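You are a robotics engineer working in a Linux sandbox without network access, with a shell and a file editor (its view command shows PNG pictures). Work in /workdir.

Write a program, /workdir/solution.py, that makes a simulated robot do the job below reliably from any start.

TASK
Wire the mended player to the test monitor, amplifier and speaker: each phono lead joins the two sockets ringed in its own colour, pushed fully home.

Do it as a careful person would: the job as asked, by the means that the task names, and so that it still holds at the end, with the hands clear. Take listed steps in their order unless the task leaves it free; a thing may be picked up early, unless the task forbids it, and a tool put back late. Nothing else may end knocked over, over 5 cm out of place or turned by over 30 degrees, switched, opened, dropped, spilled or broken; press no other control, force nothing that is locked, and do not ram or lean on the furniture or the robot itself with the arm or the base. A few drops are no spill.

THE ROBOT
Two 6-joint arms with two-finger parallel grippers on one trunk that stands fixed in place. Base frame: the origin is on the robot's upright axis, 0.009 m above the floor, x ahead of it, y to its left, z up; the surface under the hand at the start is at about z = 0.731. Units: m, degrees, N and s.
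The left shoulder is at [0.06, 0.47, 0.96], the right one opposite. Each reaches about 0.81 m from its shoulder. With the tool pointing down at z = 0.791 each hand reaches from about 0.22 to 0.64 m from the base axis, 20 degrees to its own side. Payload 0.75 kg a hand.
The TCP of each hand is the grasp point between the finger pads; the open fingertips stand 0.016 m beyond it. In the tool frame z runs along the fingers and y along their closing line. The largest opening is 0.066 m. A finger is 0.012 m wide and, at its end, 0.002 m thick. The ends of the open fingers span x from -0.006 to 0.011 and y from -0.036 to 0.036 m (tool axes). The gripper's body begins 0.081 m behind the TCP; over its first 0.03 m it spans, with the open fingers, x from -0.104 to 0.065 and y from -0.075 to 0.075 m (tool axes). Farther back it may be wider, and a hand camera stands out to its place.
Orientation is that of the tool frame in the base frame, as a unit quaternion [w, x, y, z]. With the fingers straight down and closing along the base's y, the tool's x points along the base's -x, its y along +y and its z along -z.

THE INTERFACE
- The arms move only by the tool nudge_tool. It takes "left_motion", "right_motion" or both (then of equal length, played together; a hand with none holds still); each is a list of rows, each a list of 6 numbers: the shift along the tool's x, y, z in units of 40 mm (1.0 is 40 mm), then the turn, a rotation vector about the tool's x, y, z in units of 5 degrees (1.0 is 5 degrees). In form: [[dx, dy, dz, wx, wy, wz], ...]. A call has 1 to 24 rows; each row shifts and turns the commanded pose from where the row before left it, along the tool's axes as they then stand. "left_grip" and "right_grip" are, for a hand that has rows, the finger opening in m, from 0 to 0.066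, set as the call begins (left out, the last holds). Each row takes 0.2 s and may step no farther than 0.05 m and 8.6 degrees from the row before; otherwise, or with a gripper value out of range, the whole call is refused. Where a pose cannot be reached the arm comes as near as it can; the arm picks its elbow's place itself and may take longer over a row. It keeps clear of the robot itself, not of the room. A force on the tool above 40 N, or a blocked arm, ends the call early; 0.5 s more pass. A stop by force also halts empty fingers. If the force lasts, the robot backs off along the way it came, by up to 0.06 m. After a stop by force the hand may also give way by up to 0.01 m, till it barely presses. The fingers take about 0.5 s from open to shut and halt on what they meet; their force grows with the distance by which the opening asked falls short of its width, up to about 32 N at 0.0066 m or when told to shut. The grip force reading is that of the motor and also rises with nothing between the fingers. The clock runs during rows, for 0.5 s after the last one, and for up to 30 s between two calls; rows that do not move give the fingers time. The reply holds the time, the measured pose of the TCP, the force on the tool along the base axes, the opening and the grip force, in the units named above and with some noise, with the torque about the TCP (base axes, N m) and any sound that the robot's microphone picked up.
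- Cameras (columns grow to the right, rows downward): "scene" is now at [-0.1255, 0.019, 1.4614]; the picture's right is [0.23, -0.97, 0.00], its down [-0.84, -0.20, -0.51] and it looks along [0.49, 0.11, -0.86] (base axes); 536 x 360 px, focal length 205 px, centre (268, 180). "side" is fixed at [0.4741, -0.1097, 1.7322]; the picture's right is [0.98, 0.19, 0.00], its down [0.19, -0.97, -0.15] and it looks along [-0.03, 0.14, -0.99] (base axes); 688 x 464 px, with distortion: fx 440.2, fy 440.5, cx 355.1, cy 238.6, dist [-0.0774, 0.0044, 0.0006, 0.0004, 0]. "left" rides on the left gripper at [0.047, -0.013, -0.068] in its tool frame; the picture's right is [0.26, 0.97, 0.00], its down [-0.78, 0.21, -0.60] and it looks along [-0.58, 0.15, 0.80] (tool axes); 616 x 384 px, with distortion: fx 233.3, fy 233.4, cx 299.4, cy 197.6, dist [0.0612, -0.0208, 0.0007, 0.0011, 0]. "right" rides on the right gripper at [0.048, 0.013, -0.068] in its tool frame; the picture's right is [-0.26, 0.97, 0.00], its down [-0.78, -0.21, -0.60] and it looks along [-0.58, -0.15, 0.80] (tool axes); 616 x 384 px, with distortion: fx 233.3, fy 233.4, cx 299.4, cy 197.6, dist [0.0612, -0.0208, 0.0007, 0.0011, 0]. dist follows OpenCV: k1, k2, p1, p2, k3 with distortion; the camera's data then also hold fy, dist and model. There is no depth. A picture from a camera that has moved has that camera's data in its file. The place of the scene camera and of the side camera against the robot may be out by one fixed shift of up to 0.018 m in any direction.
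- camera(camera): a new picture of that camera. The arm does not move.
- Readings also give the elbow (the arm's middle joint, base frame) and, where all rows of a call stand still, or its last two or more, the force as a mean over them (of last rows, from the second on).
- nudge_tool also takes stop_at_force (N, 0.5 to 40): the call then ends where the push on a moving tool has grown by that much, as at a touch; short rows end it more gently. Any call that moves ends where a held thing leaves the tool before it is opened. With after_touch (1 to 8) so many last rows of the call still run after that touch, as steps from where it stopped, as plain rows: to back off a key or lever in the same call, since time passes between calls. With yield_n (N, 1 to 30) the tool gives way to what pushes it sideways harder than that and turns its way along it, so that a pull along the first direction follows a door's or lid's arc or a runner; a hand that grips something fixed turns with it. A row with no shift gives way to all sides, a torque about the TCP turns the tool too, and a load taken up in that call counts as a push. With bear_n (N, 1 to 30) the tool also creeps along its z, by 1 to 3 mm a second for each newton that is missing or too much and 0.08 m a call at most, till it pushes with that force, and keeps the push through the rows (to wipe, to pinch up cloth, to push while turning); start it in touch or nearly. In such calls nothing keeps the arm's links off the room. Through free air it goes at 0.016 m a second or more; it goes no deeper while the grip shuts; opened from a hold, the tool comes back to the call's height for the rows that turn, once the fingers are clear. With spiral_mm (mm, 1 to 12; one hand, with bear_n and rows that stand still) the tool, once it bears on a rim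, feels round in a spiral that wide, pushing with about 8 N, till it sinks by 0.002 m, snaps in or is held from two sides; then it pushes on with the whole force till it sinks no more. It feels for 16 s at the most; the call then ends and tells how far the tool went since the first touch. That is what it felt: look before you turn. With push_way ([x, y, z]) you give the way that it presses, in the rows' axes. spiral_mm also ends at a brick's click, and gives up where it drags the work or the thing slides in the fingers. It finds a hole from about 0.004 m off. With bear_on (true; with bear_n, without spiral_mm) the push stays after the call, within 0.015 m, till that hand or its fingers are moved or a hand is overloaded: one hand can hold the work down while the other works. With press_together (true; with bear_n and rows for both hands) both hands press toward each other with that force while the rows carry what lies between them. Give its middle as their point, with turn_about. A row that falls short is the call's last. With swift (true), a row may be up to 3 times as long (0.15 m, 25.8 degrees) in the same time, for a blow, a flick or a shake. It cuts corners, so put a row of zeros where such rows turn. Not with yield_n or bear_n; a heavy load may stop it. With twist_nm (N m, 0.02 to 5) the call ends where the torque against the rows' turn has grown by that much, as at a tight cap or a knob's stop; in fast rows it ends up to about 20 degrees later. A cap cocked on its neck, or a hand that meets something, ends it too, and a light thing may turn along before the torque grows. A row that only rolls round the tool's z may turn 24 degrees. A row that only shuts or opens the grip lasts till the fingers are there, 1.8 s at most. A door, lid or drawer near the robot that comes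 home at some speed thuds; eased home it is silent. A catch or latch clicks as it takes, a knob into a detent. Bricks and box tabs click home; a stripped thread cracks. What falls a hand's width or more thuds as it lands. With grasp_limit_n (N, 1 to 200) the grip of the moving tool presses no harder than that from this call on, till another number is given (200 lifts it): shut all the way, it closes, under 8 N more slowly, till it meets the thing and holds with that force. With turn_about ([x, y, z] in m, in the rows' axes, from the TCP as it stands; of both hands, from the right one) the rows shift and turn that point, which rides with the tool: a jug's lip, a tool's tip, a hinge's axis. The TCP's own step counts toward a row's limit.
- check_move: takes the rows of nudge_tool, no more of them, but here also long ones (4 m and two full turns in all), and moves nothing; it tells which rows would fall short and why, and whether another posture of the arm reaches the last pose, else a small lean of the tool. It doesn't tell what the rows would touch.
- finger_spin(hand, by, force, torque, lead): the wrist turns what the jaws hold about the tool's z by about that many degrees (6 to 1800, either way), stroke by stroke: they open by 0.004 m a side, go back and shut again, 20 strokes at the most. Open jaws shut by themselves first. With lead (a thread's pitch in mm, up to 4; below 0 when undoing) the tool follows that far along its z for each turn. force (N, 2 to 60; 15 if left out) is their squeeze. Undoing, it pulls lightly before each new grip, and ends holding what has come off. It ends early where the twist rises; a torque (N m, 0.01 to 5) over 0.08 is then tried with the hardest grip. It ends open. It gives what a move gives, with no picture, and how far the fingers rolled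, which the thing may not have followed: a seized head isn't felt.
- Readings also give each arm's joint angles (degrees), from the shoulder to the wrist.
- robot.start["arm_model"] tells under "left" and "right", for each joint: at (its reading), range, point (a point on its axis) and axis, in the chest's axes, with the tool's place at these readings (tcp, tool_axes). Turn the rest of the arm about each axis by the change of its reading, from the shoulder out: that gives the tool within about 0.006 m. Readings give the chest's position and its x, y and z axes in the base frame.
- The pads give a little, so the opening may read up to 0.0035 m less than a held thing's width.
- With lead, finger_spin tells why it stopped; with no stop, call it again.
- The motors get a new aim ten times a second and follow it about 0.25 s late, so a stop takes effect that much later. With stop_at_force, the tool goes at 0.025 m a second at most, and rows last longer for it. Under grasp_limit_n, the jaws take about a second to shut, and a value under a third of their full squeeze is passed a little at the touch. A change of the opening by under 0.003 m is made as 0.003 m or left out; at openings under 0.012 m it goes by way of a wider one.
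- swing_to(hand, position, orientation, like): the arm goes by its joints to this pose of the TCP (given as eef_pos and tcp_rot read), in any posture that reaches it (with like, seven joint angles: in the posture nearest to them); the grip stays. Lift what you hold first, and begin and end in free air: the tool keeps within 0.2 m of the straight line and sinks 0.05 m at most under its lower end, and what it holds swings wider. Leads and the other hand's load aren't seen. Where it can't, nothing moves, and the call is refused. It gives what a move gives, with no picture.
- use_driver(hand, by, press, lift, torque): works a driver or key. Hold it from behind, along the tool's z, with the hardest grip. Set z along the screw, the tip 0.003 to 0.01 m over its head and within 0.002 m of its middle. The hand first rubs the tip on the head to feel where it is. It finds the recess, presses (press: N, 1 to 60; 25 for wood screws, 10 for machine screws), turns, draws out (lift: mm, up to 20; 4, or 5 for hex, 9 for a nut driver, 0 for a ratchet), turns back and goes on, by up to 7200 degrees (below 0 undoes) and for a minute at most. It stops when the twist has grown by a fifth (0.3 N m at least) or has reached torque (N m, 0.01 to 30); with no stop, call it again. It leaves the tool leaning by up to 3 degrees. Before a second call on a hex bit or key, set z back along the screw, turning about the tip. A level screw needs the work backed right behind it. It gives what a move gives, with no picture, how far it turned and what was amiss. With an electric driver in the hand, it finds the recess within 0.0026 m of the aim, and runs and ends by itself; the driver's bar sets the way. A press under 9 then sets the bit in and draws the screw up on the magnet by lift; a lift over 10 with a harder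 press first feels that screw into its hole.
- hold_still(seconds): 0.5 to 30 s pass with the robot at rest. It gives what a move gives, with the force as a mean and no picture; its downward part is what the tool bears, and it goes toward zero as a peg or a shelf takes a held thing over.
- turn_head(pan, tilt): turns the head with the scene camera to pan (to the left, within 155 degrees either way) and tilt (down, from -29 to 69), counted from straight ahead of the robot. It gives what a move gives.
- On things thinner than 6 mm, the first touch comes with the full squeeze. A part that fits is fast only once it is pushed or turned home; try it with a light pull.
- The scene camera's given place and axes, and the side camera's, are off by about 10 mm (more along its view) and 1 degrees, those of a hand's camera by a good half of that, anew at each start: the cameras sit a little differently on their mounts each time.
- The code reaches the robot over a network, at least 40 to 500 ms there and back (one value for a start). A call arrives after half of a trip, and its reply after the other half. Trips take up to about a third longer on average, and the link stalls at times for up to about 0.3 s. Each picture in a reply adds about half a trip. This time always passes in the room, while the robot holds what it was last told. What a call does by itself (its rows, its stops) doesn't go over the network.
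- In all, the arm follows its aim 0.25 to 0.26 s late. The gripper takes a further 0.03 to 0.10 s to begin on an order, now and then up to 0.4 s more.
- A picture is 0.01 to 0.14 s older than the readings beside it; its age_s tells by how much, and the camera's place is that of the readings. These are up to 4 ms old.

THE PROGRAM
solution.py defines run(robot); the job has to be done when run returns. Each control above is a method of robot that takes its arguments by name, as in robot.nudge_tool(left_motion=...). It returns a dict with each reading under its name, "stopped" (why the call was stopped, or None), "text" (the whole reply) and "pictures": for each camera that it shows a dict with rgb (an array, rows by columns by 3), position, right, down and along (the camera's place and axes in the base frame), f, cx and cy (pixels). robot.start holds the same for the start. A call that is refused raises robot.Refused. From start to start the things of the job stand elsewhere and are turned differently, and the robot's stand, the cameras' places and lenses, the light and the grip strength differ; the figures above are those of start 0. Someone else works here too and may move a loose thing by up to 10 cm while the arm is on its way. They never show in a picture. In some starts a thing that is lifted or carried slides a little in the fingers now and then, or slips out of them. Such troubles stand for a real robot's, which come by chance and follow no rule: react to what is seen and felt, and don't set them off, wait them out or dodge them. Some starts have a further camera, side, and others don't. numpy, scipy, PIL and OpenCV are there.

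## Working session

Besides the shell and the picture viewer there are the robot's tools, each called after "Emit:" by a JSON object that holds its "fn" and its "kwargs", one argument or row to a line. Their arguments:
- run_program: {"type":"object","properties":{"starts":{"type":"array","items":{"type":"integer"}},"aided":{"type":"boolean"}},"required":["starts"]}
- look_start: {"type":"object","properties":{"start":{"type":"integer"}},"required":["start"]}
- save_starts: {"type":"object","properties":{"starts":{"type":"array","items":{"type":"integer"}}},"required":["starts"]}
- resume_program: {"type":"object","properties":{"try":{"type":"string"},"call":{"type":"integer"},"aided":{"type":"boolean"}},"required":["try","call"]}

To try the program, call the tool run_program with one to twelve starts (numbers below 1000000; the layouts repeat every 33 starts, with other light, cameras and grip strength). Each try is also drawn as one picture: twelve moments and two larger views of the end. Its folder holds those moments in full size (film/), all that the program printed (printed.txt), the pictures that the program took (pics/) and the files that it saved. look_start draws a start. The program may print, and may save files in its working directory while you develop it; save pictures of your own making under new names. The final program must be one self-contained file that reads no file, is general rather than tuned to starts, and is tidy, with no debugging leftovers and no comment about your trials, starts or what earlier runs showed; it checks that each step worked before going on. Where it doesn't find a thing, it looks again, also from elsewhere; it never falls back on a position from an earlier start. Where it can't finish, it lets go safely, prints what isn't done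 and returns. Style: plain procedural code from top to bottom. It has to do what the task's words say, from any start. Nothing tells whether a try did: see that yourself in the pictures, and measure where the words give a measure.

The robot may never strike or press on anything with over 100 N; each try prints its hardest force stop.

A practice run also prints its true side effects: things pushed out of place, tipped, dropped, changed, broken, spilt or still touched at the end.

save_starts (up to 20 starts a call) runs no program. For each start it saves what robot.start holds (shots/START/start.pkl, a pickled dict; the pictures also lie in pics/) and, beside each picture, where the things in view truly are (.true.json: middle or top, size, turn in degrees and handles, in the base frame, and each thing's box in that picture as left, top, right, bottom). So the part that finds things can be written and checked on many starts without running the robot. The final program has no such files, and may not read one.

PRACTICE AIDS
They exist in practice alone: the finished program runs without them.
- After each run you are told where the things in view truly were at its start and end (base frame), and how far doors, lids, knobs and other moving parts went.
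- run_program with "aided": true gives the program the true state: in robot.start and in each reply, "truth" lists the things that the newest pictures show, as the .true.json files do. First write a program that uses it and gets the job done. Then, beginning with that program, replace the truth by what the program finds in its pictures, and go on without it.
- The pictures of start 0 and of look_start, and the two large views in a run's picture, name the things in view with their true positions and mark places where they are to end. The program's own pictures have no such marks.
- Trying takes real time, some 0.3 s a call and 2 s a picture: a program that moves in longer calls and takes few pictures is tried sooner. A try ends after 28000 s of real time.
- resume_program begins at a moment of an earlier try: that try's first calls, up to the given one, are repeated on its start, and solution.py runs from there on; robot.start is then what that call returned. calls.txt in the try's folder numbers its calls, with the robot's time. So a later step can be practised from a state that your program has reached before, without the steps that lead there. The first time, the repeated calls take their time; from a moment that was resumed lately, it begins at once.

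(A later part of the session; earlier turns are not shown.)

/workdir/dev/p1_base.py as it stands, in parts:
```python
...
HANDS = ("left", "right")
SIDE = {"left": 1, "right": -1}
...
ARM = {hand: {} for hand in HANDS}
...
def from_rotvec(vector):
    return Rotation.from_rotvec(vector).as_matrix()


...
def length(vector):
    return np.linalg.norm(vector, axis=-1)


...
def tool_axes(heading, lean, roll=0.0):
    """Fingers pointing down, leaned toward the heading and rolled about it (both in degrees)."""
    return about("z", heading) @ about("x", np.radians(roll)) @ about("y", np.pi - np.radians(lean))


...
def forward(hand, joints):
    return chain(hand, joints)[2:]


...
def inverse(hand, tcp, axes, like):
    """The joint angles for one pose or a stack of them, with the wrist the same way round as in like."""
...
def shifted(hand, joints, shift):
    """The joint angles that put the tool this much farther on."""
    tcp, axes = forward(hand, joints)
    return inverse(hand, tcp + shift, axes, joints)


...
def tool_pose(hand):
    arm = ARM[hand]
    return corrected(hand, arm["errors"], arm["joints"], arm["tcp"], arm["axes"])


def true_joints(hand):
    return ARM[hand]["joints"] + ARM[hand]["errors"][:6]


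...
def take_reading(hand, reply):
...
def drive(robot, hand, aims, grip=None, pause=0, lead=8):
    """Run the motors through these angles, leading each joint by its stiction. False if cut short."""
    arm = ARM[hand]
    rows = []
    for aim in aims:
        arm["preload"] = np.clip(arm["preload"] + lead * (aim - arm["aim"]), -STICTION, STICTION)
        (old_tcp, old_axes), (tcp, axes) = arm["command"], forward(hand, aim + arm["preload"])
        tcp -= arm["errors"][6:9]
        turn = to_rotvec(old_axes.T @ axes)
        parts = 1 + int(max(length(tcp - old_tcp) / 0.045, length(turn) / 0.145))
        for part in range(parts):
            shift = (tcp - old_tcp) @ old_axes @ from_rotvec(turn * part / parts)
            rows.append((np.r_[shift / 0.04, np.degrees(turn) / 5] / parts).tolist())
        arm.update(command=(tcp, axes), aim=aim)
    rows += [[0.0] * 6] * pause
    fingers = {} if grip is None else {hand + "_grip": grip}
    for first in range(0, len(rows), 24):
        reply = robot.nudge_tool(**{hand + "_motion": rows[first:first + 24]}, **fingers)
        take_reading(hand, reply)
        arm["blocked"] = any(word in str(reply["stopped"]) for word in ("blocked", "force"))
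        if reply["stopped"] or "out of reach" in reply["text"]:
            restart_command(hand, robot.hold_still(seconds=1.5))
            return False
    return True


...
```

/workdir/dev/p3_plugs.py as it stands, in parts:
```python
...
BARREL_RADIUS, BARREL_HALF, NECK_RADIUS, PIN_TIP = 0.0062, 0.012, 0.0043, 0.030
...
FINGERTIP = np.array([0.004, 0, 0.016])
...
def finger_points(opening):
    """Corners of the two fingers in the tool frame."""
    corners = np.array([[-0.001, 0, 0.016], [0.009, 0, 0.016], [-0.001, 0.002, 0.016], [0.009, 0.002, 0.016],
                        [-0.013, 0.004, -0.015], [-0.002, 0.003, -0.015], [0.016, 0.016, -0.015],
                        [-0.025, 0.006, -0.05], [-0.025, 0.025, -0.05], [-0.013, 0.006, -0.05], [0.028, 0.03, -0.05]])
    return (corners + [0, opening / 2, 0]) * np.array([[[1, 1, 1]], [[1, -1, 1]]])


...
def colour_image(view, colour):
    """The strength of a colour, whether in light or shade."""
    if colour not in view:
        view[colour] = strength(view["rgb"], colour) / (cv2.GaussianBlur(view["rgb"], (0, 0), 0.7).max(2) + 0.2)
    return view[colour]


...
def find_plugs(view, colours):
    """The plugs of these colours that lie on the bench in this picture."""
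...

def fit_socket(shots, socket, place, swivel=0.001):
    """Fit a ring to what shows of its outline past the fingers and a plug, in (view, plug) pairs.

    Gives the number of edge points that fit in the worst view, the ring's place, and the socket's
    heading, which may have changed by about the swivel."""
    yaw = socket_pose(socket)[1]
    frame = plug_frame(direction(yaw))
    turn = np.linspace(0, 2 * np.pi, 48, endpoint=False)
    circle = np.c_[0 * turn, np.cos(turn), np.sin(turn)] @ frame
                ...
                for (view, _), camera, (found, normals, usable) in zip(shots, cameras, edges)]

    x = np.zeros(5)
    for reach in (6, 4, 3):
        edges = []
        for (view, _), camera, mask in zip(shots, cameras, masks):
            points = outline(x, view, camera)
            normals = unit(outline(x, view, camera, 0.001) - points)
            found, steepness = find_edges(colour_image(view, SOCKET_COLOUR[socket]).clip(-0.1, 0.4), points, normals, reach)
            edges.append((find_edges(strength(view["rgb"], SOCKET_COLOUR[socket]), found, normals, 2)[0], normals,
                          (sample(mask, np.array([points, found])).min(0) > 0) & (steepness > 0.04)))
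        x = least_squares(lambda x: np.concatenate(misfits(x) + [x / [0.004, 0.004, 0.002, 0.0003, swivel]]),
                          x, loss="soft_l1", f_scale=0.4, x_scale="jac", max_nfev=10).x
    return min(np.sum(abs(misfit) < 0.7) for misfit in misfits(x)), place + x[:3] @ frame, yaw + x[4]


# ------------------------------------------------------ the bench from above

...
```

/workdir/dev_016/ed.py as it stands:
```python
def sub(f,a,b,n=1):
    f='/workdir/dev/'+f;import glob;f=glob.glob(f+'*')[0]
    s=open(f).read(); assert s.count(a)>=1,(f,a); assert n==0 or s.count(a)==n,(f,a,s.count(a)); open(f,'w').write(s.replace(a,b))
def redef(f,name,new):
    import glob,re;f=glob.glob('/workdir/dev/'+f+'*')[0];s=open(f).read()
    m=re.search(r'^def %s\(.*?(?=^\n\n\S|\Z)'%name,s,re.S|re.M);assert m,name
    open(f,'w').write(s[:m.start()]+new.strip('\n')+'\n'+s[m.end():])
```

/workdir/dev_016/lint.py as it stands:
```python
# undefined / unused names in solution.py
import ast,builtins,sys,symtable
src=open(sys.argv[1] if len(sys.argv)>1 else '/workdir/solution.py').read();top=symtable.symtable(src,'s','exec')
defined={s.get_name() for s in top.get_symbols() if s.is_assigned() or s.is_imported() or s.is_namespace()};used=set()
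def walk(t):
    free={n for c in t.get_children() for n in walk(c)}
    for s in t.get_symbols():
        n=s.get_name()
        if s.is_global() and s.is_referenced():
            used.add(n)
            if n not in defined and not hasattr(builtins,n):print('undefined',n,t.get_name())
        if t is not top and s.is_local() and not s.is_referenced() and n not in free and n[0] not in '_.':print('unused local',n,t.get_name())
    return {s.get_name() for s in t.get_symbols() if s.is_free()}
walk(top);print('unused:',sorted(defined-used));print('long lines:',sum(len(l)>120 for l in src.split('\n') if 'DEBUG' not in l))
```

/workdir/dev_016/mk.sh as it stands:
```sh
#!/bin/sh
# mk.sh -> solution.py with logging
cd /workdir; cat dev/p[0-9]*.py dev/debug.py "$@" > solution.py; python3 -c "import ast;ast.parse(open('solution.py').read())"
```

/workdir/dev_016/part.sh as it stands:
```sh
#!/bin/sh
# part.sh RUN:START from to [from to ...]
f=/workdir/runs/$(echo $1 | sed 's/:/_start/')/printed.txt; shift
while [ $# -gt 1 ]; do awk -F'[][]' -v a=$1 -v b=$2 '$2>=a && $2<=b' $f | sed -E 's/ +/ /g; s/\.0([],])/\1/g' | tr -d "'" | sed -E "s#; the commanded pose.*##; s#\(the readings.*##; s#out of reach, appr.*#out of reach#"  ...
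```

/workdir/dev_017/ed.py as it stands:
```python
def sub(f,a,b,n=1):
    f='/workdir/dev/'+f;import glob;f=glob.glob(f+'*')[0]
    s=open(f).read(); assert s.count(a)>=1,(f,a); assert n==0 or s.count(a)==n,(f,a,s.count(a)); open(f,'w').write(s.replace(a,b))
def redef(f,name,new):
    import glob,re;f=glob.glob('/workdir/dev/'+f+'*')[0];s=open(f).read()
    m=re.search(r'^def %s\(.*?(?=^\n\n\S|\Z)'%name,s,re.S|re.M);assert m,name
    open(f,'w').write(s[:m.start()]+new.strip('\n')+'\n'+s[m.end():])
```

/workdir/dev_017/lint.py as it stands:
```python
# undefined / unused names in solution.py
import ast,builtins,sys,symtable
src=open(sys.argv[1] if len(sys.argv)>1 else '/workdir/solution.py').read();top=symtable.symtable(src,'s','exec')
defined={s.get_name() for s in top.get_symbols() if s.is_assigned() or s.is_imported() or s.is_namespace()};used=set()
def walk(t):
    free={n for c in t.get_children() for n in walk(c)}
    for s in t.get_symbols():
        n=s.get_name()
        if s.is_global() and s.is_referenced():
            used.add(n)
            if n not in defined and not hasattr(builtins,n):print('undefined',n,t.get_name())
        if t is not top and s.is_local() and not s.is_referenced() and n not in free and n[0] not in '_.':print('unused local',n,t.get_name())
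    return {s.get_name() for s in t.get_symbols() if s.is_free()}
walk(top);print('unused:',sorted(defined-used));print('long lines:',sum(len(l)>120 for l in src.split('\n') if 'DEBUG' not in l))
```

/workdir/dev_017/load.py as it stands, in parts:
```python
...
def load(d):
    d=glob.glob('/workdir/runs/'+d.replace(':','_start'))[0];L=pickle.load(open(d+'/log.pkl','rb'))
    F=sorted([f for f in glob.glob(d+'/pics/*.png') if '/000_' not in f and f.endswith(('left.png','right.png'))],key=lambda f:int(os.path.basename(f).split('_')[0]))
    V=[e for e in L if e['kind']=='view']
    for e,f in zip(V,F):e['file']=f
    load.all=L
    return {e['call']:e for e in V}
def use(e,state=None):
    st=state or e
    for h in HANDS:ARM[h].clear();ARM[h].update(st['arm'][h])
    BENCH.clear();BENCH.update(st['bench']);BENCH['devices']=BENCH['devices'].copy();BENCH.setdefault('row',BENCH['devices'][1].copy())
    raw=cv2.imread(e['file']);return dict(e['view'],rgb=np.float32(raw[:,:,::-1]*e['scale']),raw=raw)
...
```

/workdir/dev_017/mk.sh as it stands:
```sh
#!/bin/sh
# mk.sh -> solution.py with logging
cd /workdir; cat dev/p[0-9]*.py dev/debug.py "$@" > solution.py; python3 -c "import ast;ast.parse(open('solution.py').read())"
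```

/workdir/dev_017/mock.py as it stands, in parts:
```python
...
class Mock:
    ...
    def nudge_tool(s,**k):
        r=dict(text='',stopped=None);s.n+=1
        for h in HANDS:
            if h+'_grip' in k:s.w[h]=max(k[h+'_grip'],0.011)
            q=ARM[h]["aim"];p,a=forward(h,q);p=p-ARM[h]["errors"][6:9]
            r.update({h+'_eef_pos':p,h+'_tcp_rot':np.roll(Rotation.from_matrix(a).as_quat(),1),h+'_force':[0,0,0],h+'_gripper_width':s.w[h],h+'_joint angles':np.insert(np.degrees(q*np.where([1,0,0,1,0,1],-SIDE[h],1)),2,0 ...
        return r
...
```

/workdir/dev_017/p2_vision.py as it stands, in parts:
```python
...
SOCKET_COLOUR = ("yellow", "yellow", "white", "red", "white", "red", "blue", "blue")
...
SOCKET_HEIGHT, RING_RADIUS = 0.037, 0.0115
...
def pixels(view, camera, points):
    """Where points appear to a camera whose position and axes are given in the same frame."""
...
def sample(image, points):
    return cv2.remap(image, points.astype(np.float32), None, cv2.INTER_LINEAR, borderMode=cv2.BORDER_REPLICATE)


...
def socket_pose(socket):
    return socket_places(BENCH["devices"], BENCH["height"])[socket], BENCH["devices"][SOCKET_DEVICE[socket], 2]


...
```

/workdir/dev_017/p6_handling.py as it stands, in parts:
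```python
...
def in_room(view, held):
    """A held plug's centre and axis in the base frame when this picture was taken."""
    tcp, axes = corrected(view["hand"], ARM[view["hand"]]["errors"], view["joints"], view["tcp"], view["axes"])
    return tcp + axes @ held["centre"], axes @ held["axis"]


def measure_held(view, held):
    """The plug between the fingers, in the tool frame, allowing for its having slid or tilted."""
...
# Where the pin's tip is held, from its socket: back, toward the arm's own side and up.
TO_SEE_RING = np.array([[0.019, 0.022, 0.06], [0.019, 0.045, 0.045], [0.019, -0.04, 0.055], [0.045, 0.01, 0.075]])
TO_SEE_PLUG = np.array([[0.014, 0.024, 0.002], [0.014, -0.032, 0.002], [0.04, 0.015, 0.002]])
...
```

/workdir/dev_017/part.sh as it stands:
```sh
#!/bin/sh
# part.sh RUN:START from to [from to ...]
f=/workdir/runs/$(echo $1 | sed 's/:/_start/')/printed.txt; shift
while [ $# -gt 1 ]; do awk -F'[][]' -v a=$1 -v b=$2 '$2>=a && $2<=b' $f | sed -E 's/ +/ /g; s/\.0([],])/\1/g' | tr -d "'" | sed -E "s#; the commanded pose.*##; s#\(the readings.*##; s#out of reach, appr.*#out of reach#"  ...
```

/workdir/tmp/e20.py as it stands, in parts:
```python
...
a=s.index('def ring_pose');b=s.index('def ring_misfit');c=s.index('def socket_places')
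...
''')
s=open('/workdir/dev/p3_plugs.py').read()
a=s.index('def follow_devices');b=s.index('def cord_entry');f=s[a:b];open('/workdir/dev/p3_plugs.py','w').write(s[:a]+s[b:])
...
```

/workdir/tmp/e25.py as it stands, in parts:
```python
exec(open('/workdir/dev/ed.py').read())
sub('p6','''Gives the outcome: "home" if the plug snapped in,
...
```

```bash
cd /workdir && cat > tmp/t96.py <<'E'
exec(open('dev/load.py').read())
import re
new=edge_image
def old(view,colour):return colour_image(view,colour).clip(-0.1,0.3)
for d in sorted(glob.glob('runs/017_start*')):
    E=load(d[5:]);job=None
    for l in open(d+'/printed.txt'):
        if '=====' in l:
            m=re.match(r"\[\d+\] ===== \w+ (-?\d+)/.*'white'.*\] (\d)$",l.strip());job=m and (int(m[1]),int(m[2]));H={}
        m=re.match(r'\[(\d+)\]  held',l)
        if job and m:
            i=int(m[1]);L=tool_axes(0,job[0]);first=not H;F=[]
            for f in (old,new):
                edge_image=f;v=use(E[i])
                h=measure_held(v,H.get(f) or dict(colour='white',halo=0,centre=FINGERTIP+[0.002,0,0.003]@L,axis=L[0]));F.append(h)
                if first:H[f]=h
            tip=[h['centre']+PIN_TIP*h['axis'] for h in F];ref=[H[f]['centre']+PIN_TIP*H[f]['axis'] for f in (old,new)]
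            if not first:print(d[14:],i,job[1],'%.2f %.2f'%(F[0]['share'],F[1]['share']),(L@(tip[1]-tip[0])*1000).round(1),'vs lift',(L@(tip[0]-ref[0])*1000).round(1),(L@(tip[1]-ref[1])*1000).round(1),'%.2f %.2f'%(H[old]['share'],H[new]['share']))
E
time python3 tmp/t96.py; cat > tmp/t97.py <<'E'
exec(open('dev/load.py').read())
new=edge_image
def old(view,colour):return colour_image(view,colour).clip(-0.1,0.3)
S={old:[0,0,0,[]],new:[0,0,0,[]]}
for d in sorted(glob.glob('runs/017_start*')):
    E=load(d[5:])
    for i in [i for i in E if i>41 and E[i]['view']['opening']>0.06 and len([s for s in (2,4) if s in E[i]['bench']['filled']])<2][::3]:
        T=[np.array(t['centre']) for t in E[i]['truth'] if t['name']=='white phono plug']
        for f in S:
            edge_image=f;v=use(E[i])
            for p in find_plugs(v,['white']):
                e=min([length((t-p['centre'])[:2]) for t in T]+[1]);S[f][0 if e<0.006 else 1 if e<0.02 else 2]+=1
                if e<0.006:S[f][3].append(p['share'])
for f in S:print(S[f][:3],np.mean(S[f][3]))
E
time python3 tmp/t97.py
```

```text
13 1125 2 0.90 1.00 [ 0.1 -0.  -0.2] vs lift [ 0.3  0.5 -1. ] [ 0.4  0.5 -1.2] 0.85 0.85
13 1250 4 0.95 0.95 [ 0.  -0.1  0. ] vs lift [ 0.5 -0.2 -0.6] [ 0.5 -0.2 -0.2] 0.71 0.71
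17 210 2 0.86 1.00 [-0.1  0.  -0.2] vs lift [ 0.   0.2 -0.4] [-0.   0.3 -0.5] 0.90 0.90
17 372 4 1.00 1.00 [-0.5  0.   0.2] vs lift [ 0.1  0.1 -0.5] [ 0.1  0.1 -0.4] 0.90 0.90
26 530 2 0.95 0.95 [ 0.   0.1 -0.1] vs lift [ 0.2  0.7 -1.9] [ 0.2  0.3 -0.5] 0.81 0.81
26 672 4 1.00 1.00 [-0.4  0.2  0. ] vs lift [ 0.3 -0.3 -0.7] [ 0.4 -0.4 -0.4] 0.75 0.90
29 635 2 0.60 1.00 [-0.5  0.3 -4. ] vs lift [ 0.7 -0.3  4.1] [0.2 0.  0.1] 0.95 0.95
29 638 2 0.55 1.00 [-0.6  0.3 -4.4] vs lift [ 0.7 -0.3  4.4] [0.1 0.1 0. ] 0.95 0.95
29 641 2 0.55 1.00 [-0.6  0.3 -4.3] vs lift [ 0.7 -0.3  4.5] [0.1 0.1 0.2] 0.95 0.95
29 765 4 1.00 1.00 [-0.1  0.   0.1] vs lift [-0.5 -0.3 -1. ] [-0.6 -0.2 -0.8] 0.67 0.76
29 840 2 0.55 0.95 [ 0.1 -0.1  0.5] vs lift [ 0.2  0.  -0.5] [ 0.2 -0.1  0. ] 0.90 0.90
29 843 2 0.60 0.95 [-0.6  0.9 -3.1] vs lift [ 0.8 -1.   3.1] [ 0.2 -0.   0. ] 0.90 0.90
35 541 4 0.71 1.00 [ 1.  -0.2 -0.3] vs lift [ 0.1  0.1 -0.1] [-0.1  0.  -0.1] 0.77 0.73
35 667 2 0.71 1.00 [ 2.8  0.1 -0.7] vs lift [ 0.4 -0.1 -0.9] [ 0.3  0.2 -0.9] 0.71 0.90
37 617 2 0.86 1.00 [ 0.  -0.2 -0. ] vs lift [ 0.1  0.3 -0.4] [ 0.1  0.1 -0.4] 0.90 0.95
37 691 4 1.00 1.00 [ 0.1 -0.   0.1] vs lift [-0.1 -0.5 -0.7] [-0.2 -0.5 -0.7] 0.81 0.90
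39 983 2 0.75 1.00 [-0.1 -0.2 -0.3] vs lift [-0.1 -0.3 -0.9] [-0.2 -0.5 -1.2] 0.80 0.80
39 1238 4 1.00 1.00 [ 0. -0. -0.] vs lift [0.1 0.7 0.6] [0.1 0.6 0.6] 0.90 0.95
41 955 4 1.00 1.00 [ 0.  -0.1 -0.1] vs lift [ 0.1  0.  -0.4] [ 0.1 -0.1 -0.5] 0.81 0.81
41 1083 2 0.76 1.00 [ 0.  -0.   0.1] vs lift [ 0.  -0.  -0.8] [ 0.1 -0.1 -0.5] 0.86 0.86
44 804 4 1.00 1.00 [ 0.  -0.1  0. ] vs lift [ 0.1  0.  -0.6] [ 0.1 -0.  -0.5] 0.90 0.95
44 877 2 1.00 1.00 [ 0. -0.  0.] vs lift [-0.  -0.1 -0.3] [-0.  -0.1 -0.2] 0.80 0.80
54 510 2 0.91 0.95 [-0.   0.  -0.1] vs lift [ 0.1  0.3 -1.3] [ 0.1  0.3 -1.2] 0.95 0.95
54 662 4 1.00 1.00 [ 0. -0.  0.] vs lift [ 0.   0.  -0.1] [-0.   0.  -0.1] 0.90 0.86
64 624 2 0.95 1.00 [-0.  -0.  -0.1] vs lift [ 0.1  0.2 -0.7] [ 0.   0.2 -0.8] 0.86 0.86
64 722 4 1.00 1.00 [-0.  -0.1 -0.1] vs lift [ 0.3 -0.2 -0.4] [ 0.3 -0.3 -0.4] 0.81 0.86
7 454 2 0.86 1.00 [ 0.1  0.4 -0.4] vs lift [ 0.2 -0.   0.2] [ 0.2  0.4 -0.2] 0.95 0.95
7 574 4 1.00 1.00 [-0.1 -0.1  0.1] vs lift [-0.2 -0.3 -0.9] [-0.2 -0.3 -0.8] 0.95 1.00
[203, 76, 0] 0.8776209935384813
[214, 78, 0] 0.9189980580167496
real	0m10.989s
user	0m11.022s
sys	0m0.068s

real	4m9.573s
user	4m1.291s
sys	0m4.103s
```

```bash
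cd /workdir && cat > tmp/t98.py <<'E'
exec(open('dev/load.py').read())
import re
src=open('dev/p3_plugs.py').read();i=src.index('def fit_socket');j=src.index('# ------------------------------------------------------ the bench')
old=fit_socket
exec(src[i:j].replace('colour_image(view, SOCKET_COLOUR[socket]).clip(-0.1, 0.4)','edge_image(view, SOCKET_COLOUR[socket])'));new=fit_socket
R=collections.defaultdict(list);SH=collections.defaultdict(list)
for d in sorted(glob.glob('runs/017_start*')):
    E=load(d[5:]);job=None
    for l in open(d+'/printed.txt'):
        if '=====' in l:
            m=re.match(r"\[\d+\] ===== \w+ (-?\d+)/.*\] (\d)$",l.strip());job=m and (int(m[1]),int(m[2]));n=0
        if job and '  held' in l:
            n+=1
            if n>1:SH[job[1]].append(float(l.split()[-3]))
        m=re.match(r'\[(\d+)\]  ring .*\] \d+ \d+',l)
        if job and m:
            i=int(m[1]);L=tool_axes(0,job[0]);v=use(E[i]);s=job[1]
            shots=[(v,in_room(v,dict(centre=FINGERTIP+[0.002,0,0.003]@L,axis=L[0])))]
            F=[f(shots,s,socket_pose(s)[0]) for f in (old,new)]
            R[s].append([F[0][0],F[1][0],length(F[0][1]-F[1][1])*1000])
for s in sorted(R):
    A=np.array(R[s]);print(s,A[:,0].astype(int),A[:,1].astype(int),A[:,2].max().round(1),np.sort(SH[s])[:5])
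E
python3 tmp/t98.py
```

```text
0 [48 48 48 48 48 48 48 48 40 48 48 48 48] [48 48 48 48 48 48 48 48 39 48 48 48 48] 0.1 [0.7  0.7  0.71 0.71 0.73]
1 [34 38 48 48 48 48 48 48 48 48 48 48] [34 38 48 48 48 48 48 48 48 48 48 48] 0.0 [0.46 0.67 0.68 0.7  0.71]
2 [48 47 25 48 48 14 12  0  0 48 48 48 44 48 47 48 48] [48 48 25 48 48 14 12  0  0 48 48 48 48 48 48 48 48] 0.4 [0.55 0.55 0.55 0.55 0.62]
3 [48 48 48 48 48 48 48 48 48 48 48 48] [48 48 48 48 48 48 48 48 48 48 48 48] 0.0 [0.95 1.   1.   1.   1.  ]
4 [38 48 48 48 35 48 48 48 48 48 30 48] [39 48 48 48 37 48 48 48 48 48 30 48] 0.1 [0.76 0.95 0.95 0.95 1.  ]
5 [48 30 48 48 42 48 48 32 48 48 48 48] [48 30 48 48 42 48 48 32 48 48 48 48] 0.0 [0.95 1.   1.   1.   1.  ]
6 [20 48 48 48 48 48 48 48 48 48 48 48] [20 48 48 48 48 48 48 48 48 48 48 48] 0.1 [0.95 0.95 0.95 1.   1.  ]
7 [48 48 17 39 48 48 48 48 48 48 48 48 48] [48 48 17 38 48 48 48 48 48 48 48 48 48] 0.0 [0.9  0.9  0.91 0.95 0.95]
```

```bash
cd /workdir && python3 - <<'E'
exec(open('/workdir/dev/ed.py').read())
sub('p3','colour_image(view, SOCKET_COLOUR[socket]).clip(-0.1, 0.4)','edge_image(view, SOCKET_COLOUR[socket])')
E
cat > tmp/t99.py <<'E'
exec(open('dev/load.py').read())
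O=[list(o) for o in TO_SEE_RING]+[[0.019,0.022,0.075],[0.015,0.03,0.08],[0.019,0.035,0.09],[0.012,0.022,0.06],[0.019,-0.03,0.085],[0.019,0.05,0.07],[0.019,0.06,0.03],[0.045,0.03,0.12]]
V=collections.defaultdict(list)
t=np.linspace(0,2*np.pi,48,endpoint=False);ring=np.c_[0*t,np.cos(t),np.sin(t)]*RING_RADIUS
for d in sorted(glob.glob('runs/017_start*')):
    E=load(d[5:])
    for hand in HANDS:
        v=use([e for e in E.values() if e['view']['hand']==hand][-1]);mt=ARM[hand]['mount']
        mask=np.ones(v['rgb'].shape[:2],np.uint8)
        for sh in pixels(v,mt,finger_points(0.011)):cv2.fillConvexPoly(mask,cv2.convexHull(np.int32(sh.round())),0)
        mask=cv2.erode(mask,np.ones((5,5)));mask[:3]=mask[-3:]=0;mask[:,:3]=mask[:,-3:]=0
        for lean in (27,35,43):
            L=tool_axes(0,lean);tip=FINGERTIP+[0.032,0,0.003]@L
            row=[int(sample(mask,pixels(v,mt,tip+(ring+[o[0],-SIDE[hand]*o[1],-o[2]])@L)[None]).sum()) for o in O]
            V[lean].append(row)
            if d.endswith('35') and hand=='left':print(lean,row)
for lean in V:print(lean,np.min(V[lean],0),np.mean(V[lean],0).round())
E=load('017:35')
for i in (620,622,626,629):
    v=use(E[i]);tcp,ax=tool_pose('left');L=tool_axes(0,35);print(i,(tcp+ax@(FINGERTIP+[0.032,0,0.003]@L)-socket_pose(2)[0])*1000,np.degrees(true_joints('left')),np.degrees(np.arccos(-ax[2,2])))
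E
python3 tmp/t99.py; sh dev/part.sh 017:35 586 599 | cut -c1-150
```

```text
27 [48, 35, 29, 27, 48, 48, 48, 48, 48, 48, 23, 48]
35 [48, 48, 48, 48, 48, 48, 48, 48, 48, 48, 36, 48]
43 [48, 48, 48, 48, 48, 48, 48, 48, 48, 48, 48, 48]
27 [24  3 13  0 48 48 48 34 48 48  0 48] [46. 43. 34. 32. 48. 48. 48. 47. 48. 48. 33. 48.]
35 [48 26 33 33 48 48 48 48 48 48  2 48] [48. 47. 47. 47. 48. 48. 48. 48. 48. 48. 43. 48.]
43 [48 47 48 48 48 48 48 48 48 48 23 48] [48. 48. 48. 48. 48. 48. 48. 48. 48. 48. 46. 48.]
620 [-22.74  23.91  46.88] [-51.74  36.12  78.99  19.59  53.71 -59.96] 20.278636037624914
622 [-20.44  48.62  31.7 ] [-49.62  34.45  85.25  20.15  48.82 -59.94] 20.080657960075524
626 [-24.93 -39.4   43.08] [-56.    46.49  60.45  18.68  62.49 -61.17] 20.35139189866845
629 [-51.54  12.79  61.85] [-55.4   34.87  78.16  20.39  57.72 -65.72] 20.36144756185151
[586] scan 3 of 3 y(341,154,-74) y(299,142,-74) w(339,86,-132 u0.23)
[586] ===== left 35/0/0 c0.0 q[-39 43 91 -43 57 121] (white, [339, 86], -132) -> left 35/None/0 c0.6 q[-54 45 78 43 42 -81] 2
[589] look 0 [ 0.8 -1.2 -0. ] 6.24 [-0.6 0.6 -0.7] 0.906 0.906 0.388 0.028
[593] look 1 [-1. -1.4 -1.5] 4.732 [-2.3 2.2 1.4] 0.9 0.46 0.687 0.017
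[596] at 0.013 [ 0.1 -0.1 -0.3] [-6.2 3.8 2.7]
[598] at 0 [0.3 0.1 0.6] [-5.7 4.8 2.9]
[599] look 1 [-2.7 -3.9 -1.2] 5.318 [ 0.6 2.7 12.6] 0.857 0.419 -0.354 0.017
[599] at 0 [ 1.9 -1.6 -0.5] [-5.7 4.8 2.9]
```

```bash
cd /workdir && python3 - <<'E'
exec(open('/workdir/dev/ed.py').read())
sub('p6','[[0.019, 0.022, 0.06], [0.019, 0.045, 0.045], [0.019, -0.04, 0.055], [0.045, 0.01, 0.075]]','[[0.019, 0.022, 0.065], [0.019, 0.035, 0.09], [0.019, -0.04, 0.07], [0.045, 0.01, 0.1]]')
E
sh dev/mk.sh; python3 dev/lint.py | grep -v "unused local" | tail -20; cat dev/mock.py | head -50; time python3 dev/mock.py 017:41 4 2>&1 | tail -20 | cut -c1-160
```

```text
unused: ['VARIANT']
long lines: 12
# smoke test: ideal arms, nearest logged picture. mock.py RUN:START scanNo
import sys;args=sys.argv[1:];sys.argv=sys.argv[:1]
exec(open('/workdir/tmp/t30.py').read());np.set_printoptions(precision=1)
SEAT=lambda s:'';DEBUG=lambda *a:print(*a) if str(a[0]).startswith(('scan','=====','FAIL','route',' search',' regrip')) else 0
exec([l for l in open('/workdir/dev/debug.py') if l.startswith('def describe')][0])
E,S=scans(args[0]);ids=S[int(args[1])];VS=[use(E[i],E[ids[-1]]) for i in ids]
class Mock:
    Refused=KeyError;w={h:WIDE for h in HANDS};n=0;low=0
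    def hold_still(s,**k):return s.nudge_tool()
    def nudge_tool(s,**k):
        r=dict(text='',stopped=None);s.n+=1
        for h in HANDS:
            if h+'_grip' in k:s.w[h]=max(k[h+'_grip'],0.011)
            q=ARM[h]["aim"];p,a=forward(h,q);p=p-ARM[h]["errors"][6:9]
            r.update({h+'_eef_pos':p,h+'_tcp_rot':np.roll(Rotation.from_matrix(a).as_quat(),1),h+'_force':[0,0,0],h+'_gripper_width':s.w[h],h+'_joint angles':np.insert(np.degrees(q*np.where([1,0,0,1,0,1],-SIDE[h],1)),2,0)})
        return r
def take_picture(robot,hand):return dict(min(VS,key=lambda v:length(v['tcp']-ARM[hand]['tcp'])+0.1*length(to_rotvec(v['axes'].T@ARM[hand]['axes']))+(v['hand']!=hand)))
R=Mock();t0=time.time();plugs=scan(R,[]);print(time.time()-t0,R.n)
draw=choose_draw(plugs)
if draw:
    for p in plugs:p['awkward']=True
    do_job(R,plugs,draw,None);print(R.n)
    for p in plugs:p['awkward']=False
pick,target=choose_job(plugs);pick['plug']['awkward']=True;do_job(R,plugs,pick,target);print(R.n)
R.w[pick['hand']]=0.011;ARM[pick['hand']].update(snagged=True,opening=0.011);lay_down(R,pick,None,0.02)
print(press_in(R,6,0.003));check_socket(R,7);park(R,'left');park(R,'right');print(np.degrees(ARM['right']['aim']),R.n,time.time()-t0)
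Traceback (most recent call last):
  File "/workdir/dev/mock.py", line 18, in <module>
    R=Mock();t0=time.time();plugs=scan(R,[]);print(time.time()-t0,R.n)
                                  ~~~~^^^^^^
  File "<string>", line 105, in scan
  File "<string>", line 26, in look_at_mat
  File "<string>", line 18, in look_from
  File "<string>", line 155, in go_to
  File "<string>", line 124, in travel
  File "<string>", line 76, in route
KeyError: 'angles'
real	0m0.494s
user	0m0.605s
sys	0m0.055s
```

```bash
cd /workdir && python3 - <<'E'
s=open('dev/mock.py').read()
s=s.replace('''q=ARM[h]["aim"];p,a=forward(h,q);p=p-ARM[h]["errors"][6:9]''','''p,a,q=s.st[h]
            for row in np.reshape(k.get(h+'_motion',[]),(-1,6)):
                p=p+a@row[:3]*0.04;a=a@from_rotvec(np.radians(row[3:]*5));n=inverse(h,p,a,q)
                if n[4]*q[4]<0:print('  cross',np.degrees(q[3:5]),np.degrees(n[3:5]))
                q=n
            s.st[h]=p,a,q''')
s=s.replace("R=Mock();","R=Mock();R.st={h:(*ARM[h]['command'],inverse(h,*ARM[h]['command'],ARM[h]['joints'])) for h in HANDS};[take_reading(h,R.nudge_tool()) for h in HANDS];")
s=s.replace("' search',' regrip'","' search',' regrip','off',' resync',' settle'")
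open('dev/mock.py','w').write(s)
E
time python3 dev/mock.py 017:41 4 2>&1 | tail -30 | cut -c1-160;  python3 dev/mock.py 017:13 3 2>&1 | tail -30 | cut -c1-160
```

```text
scan 5 of 5 b(339,-145,100 c1.0) r(470,-38,62) r(431,-18,62) w(472,53,-54 c1.0 u0.23) w(352,126,-30 c1.0)
2.0426025390625 4
===== left 30/0/0 c0.1 q[-43  46  86 -16  19  24] ('white', [472.0, 53.0], -54) -> DRAW
59
===== right 43/0/0 c0.0 q[  31   36  118 -100  -40   39] ('blue', [339.0, -145.0], 100) -> right 43/None/0 c0.9 q[ 20  31 116  65 -18 -45] 7
  cross [-76.9   2.3] [-76.3  -3.3]
FAILED push
112
  cross [-69.4  -4.8] [-62.1   0.8]
 regrip 11.0
None
[ 20.7 -28.7 130.1  -7.7  63.4  23.3] 156 11.854671001434326
scan 7 of 7 b(364,-285,-160) w(428,93,-81) b(378,-170,98) w(472,100,-82) y(308,11,-86) y(353,14,-86) r(366,-348,-116 c1.0)
3.291391372680664 7
===== right 43/15/0 c0.3 q[ 38  42 101 153 -75 -24] ('red', [366.0, -348.0], -116) -> right 43/None/0 c0.7 q[ 42  33 110  91 -26 -61] 5
  cross [58.2  1.9] [67.  -3.4]
FAILED push
45
  cross [-68.6  -1.3] [-70.9   1.2]
 regrip 11.0
None
[ 21.  -30.1 130.2  -3.   69.8  20.5] 95 8.503218412399292
real	0m12.360s
user	0m12.325s
sys	0m0.159s
```

```bash
cd /workdir && python3 - <<'E'
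exec(open('/workdir/dev/ed.py').read())
sub('p1','''        (old_tcp, old_axes), (tcp, axes) = arm["command"], forward(hand, aim + arm["preload"])
        tcp -= arm["errors"][6:9]
''','''        old_tcp, old_axes = arm["command"]
        tcp, axes = forward(hand, shifted(hand, aim, -arm["errors"][6:9]) + arm["preload"])
''')
E
sh dev/mk.sh; python3 dev/mock.py 017:41 4 2>&1 | grep -E "cross|Err" | cut -c1-160;  python3 dev/mock.py 017:13 3 2>&1 | grep -E "cross|Err" | cut -c1-160
```

```text
  cross [-75.9   2.3] [-76.3  -3.3]
  cross [-69.7  -4.8] [-69.3   0.8]
  cross [64.7  1.9] [65.2 -3.4]
  cross [-70.9  -1.3] [-71.4   1.1]
```

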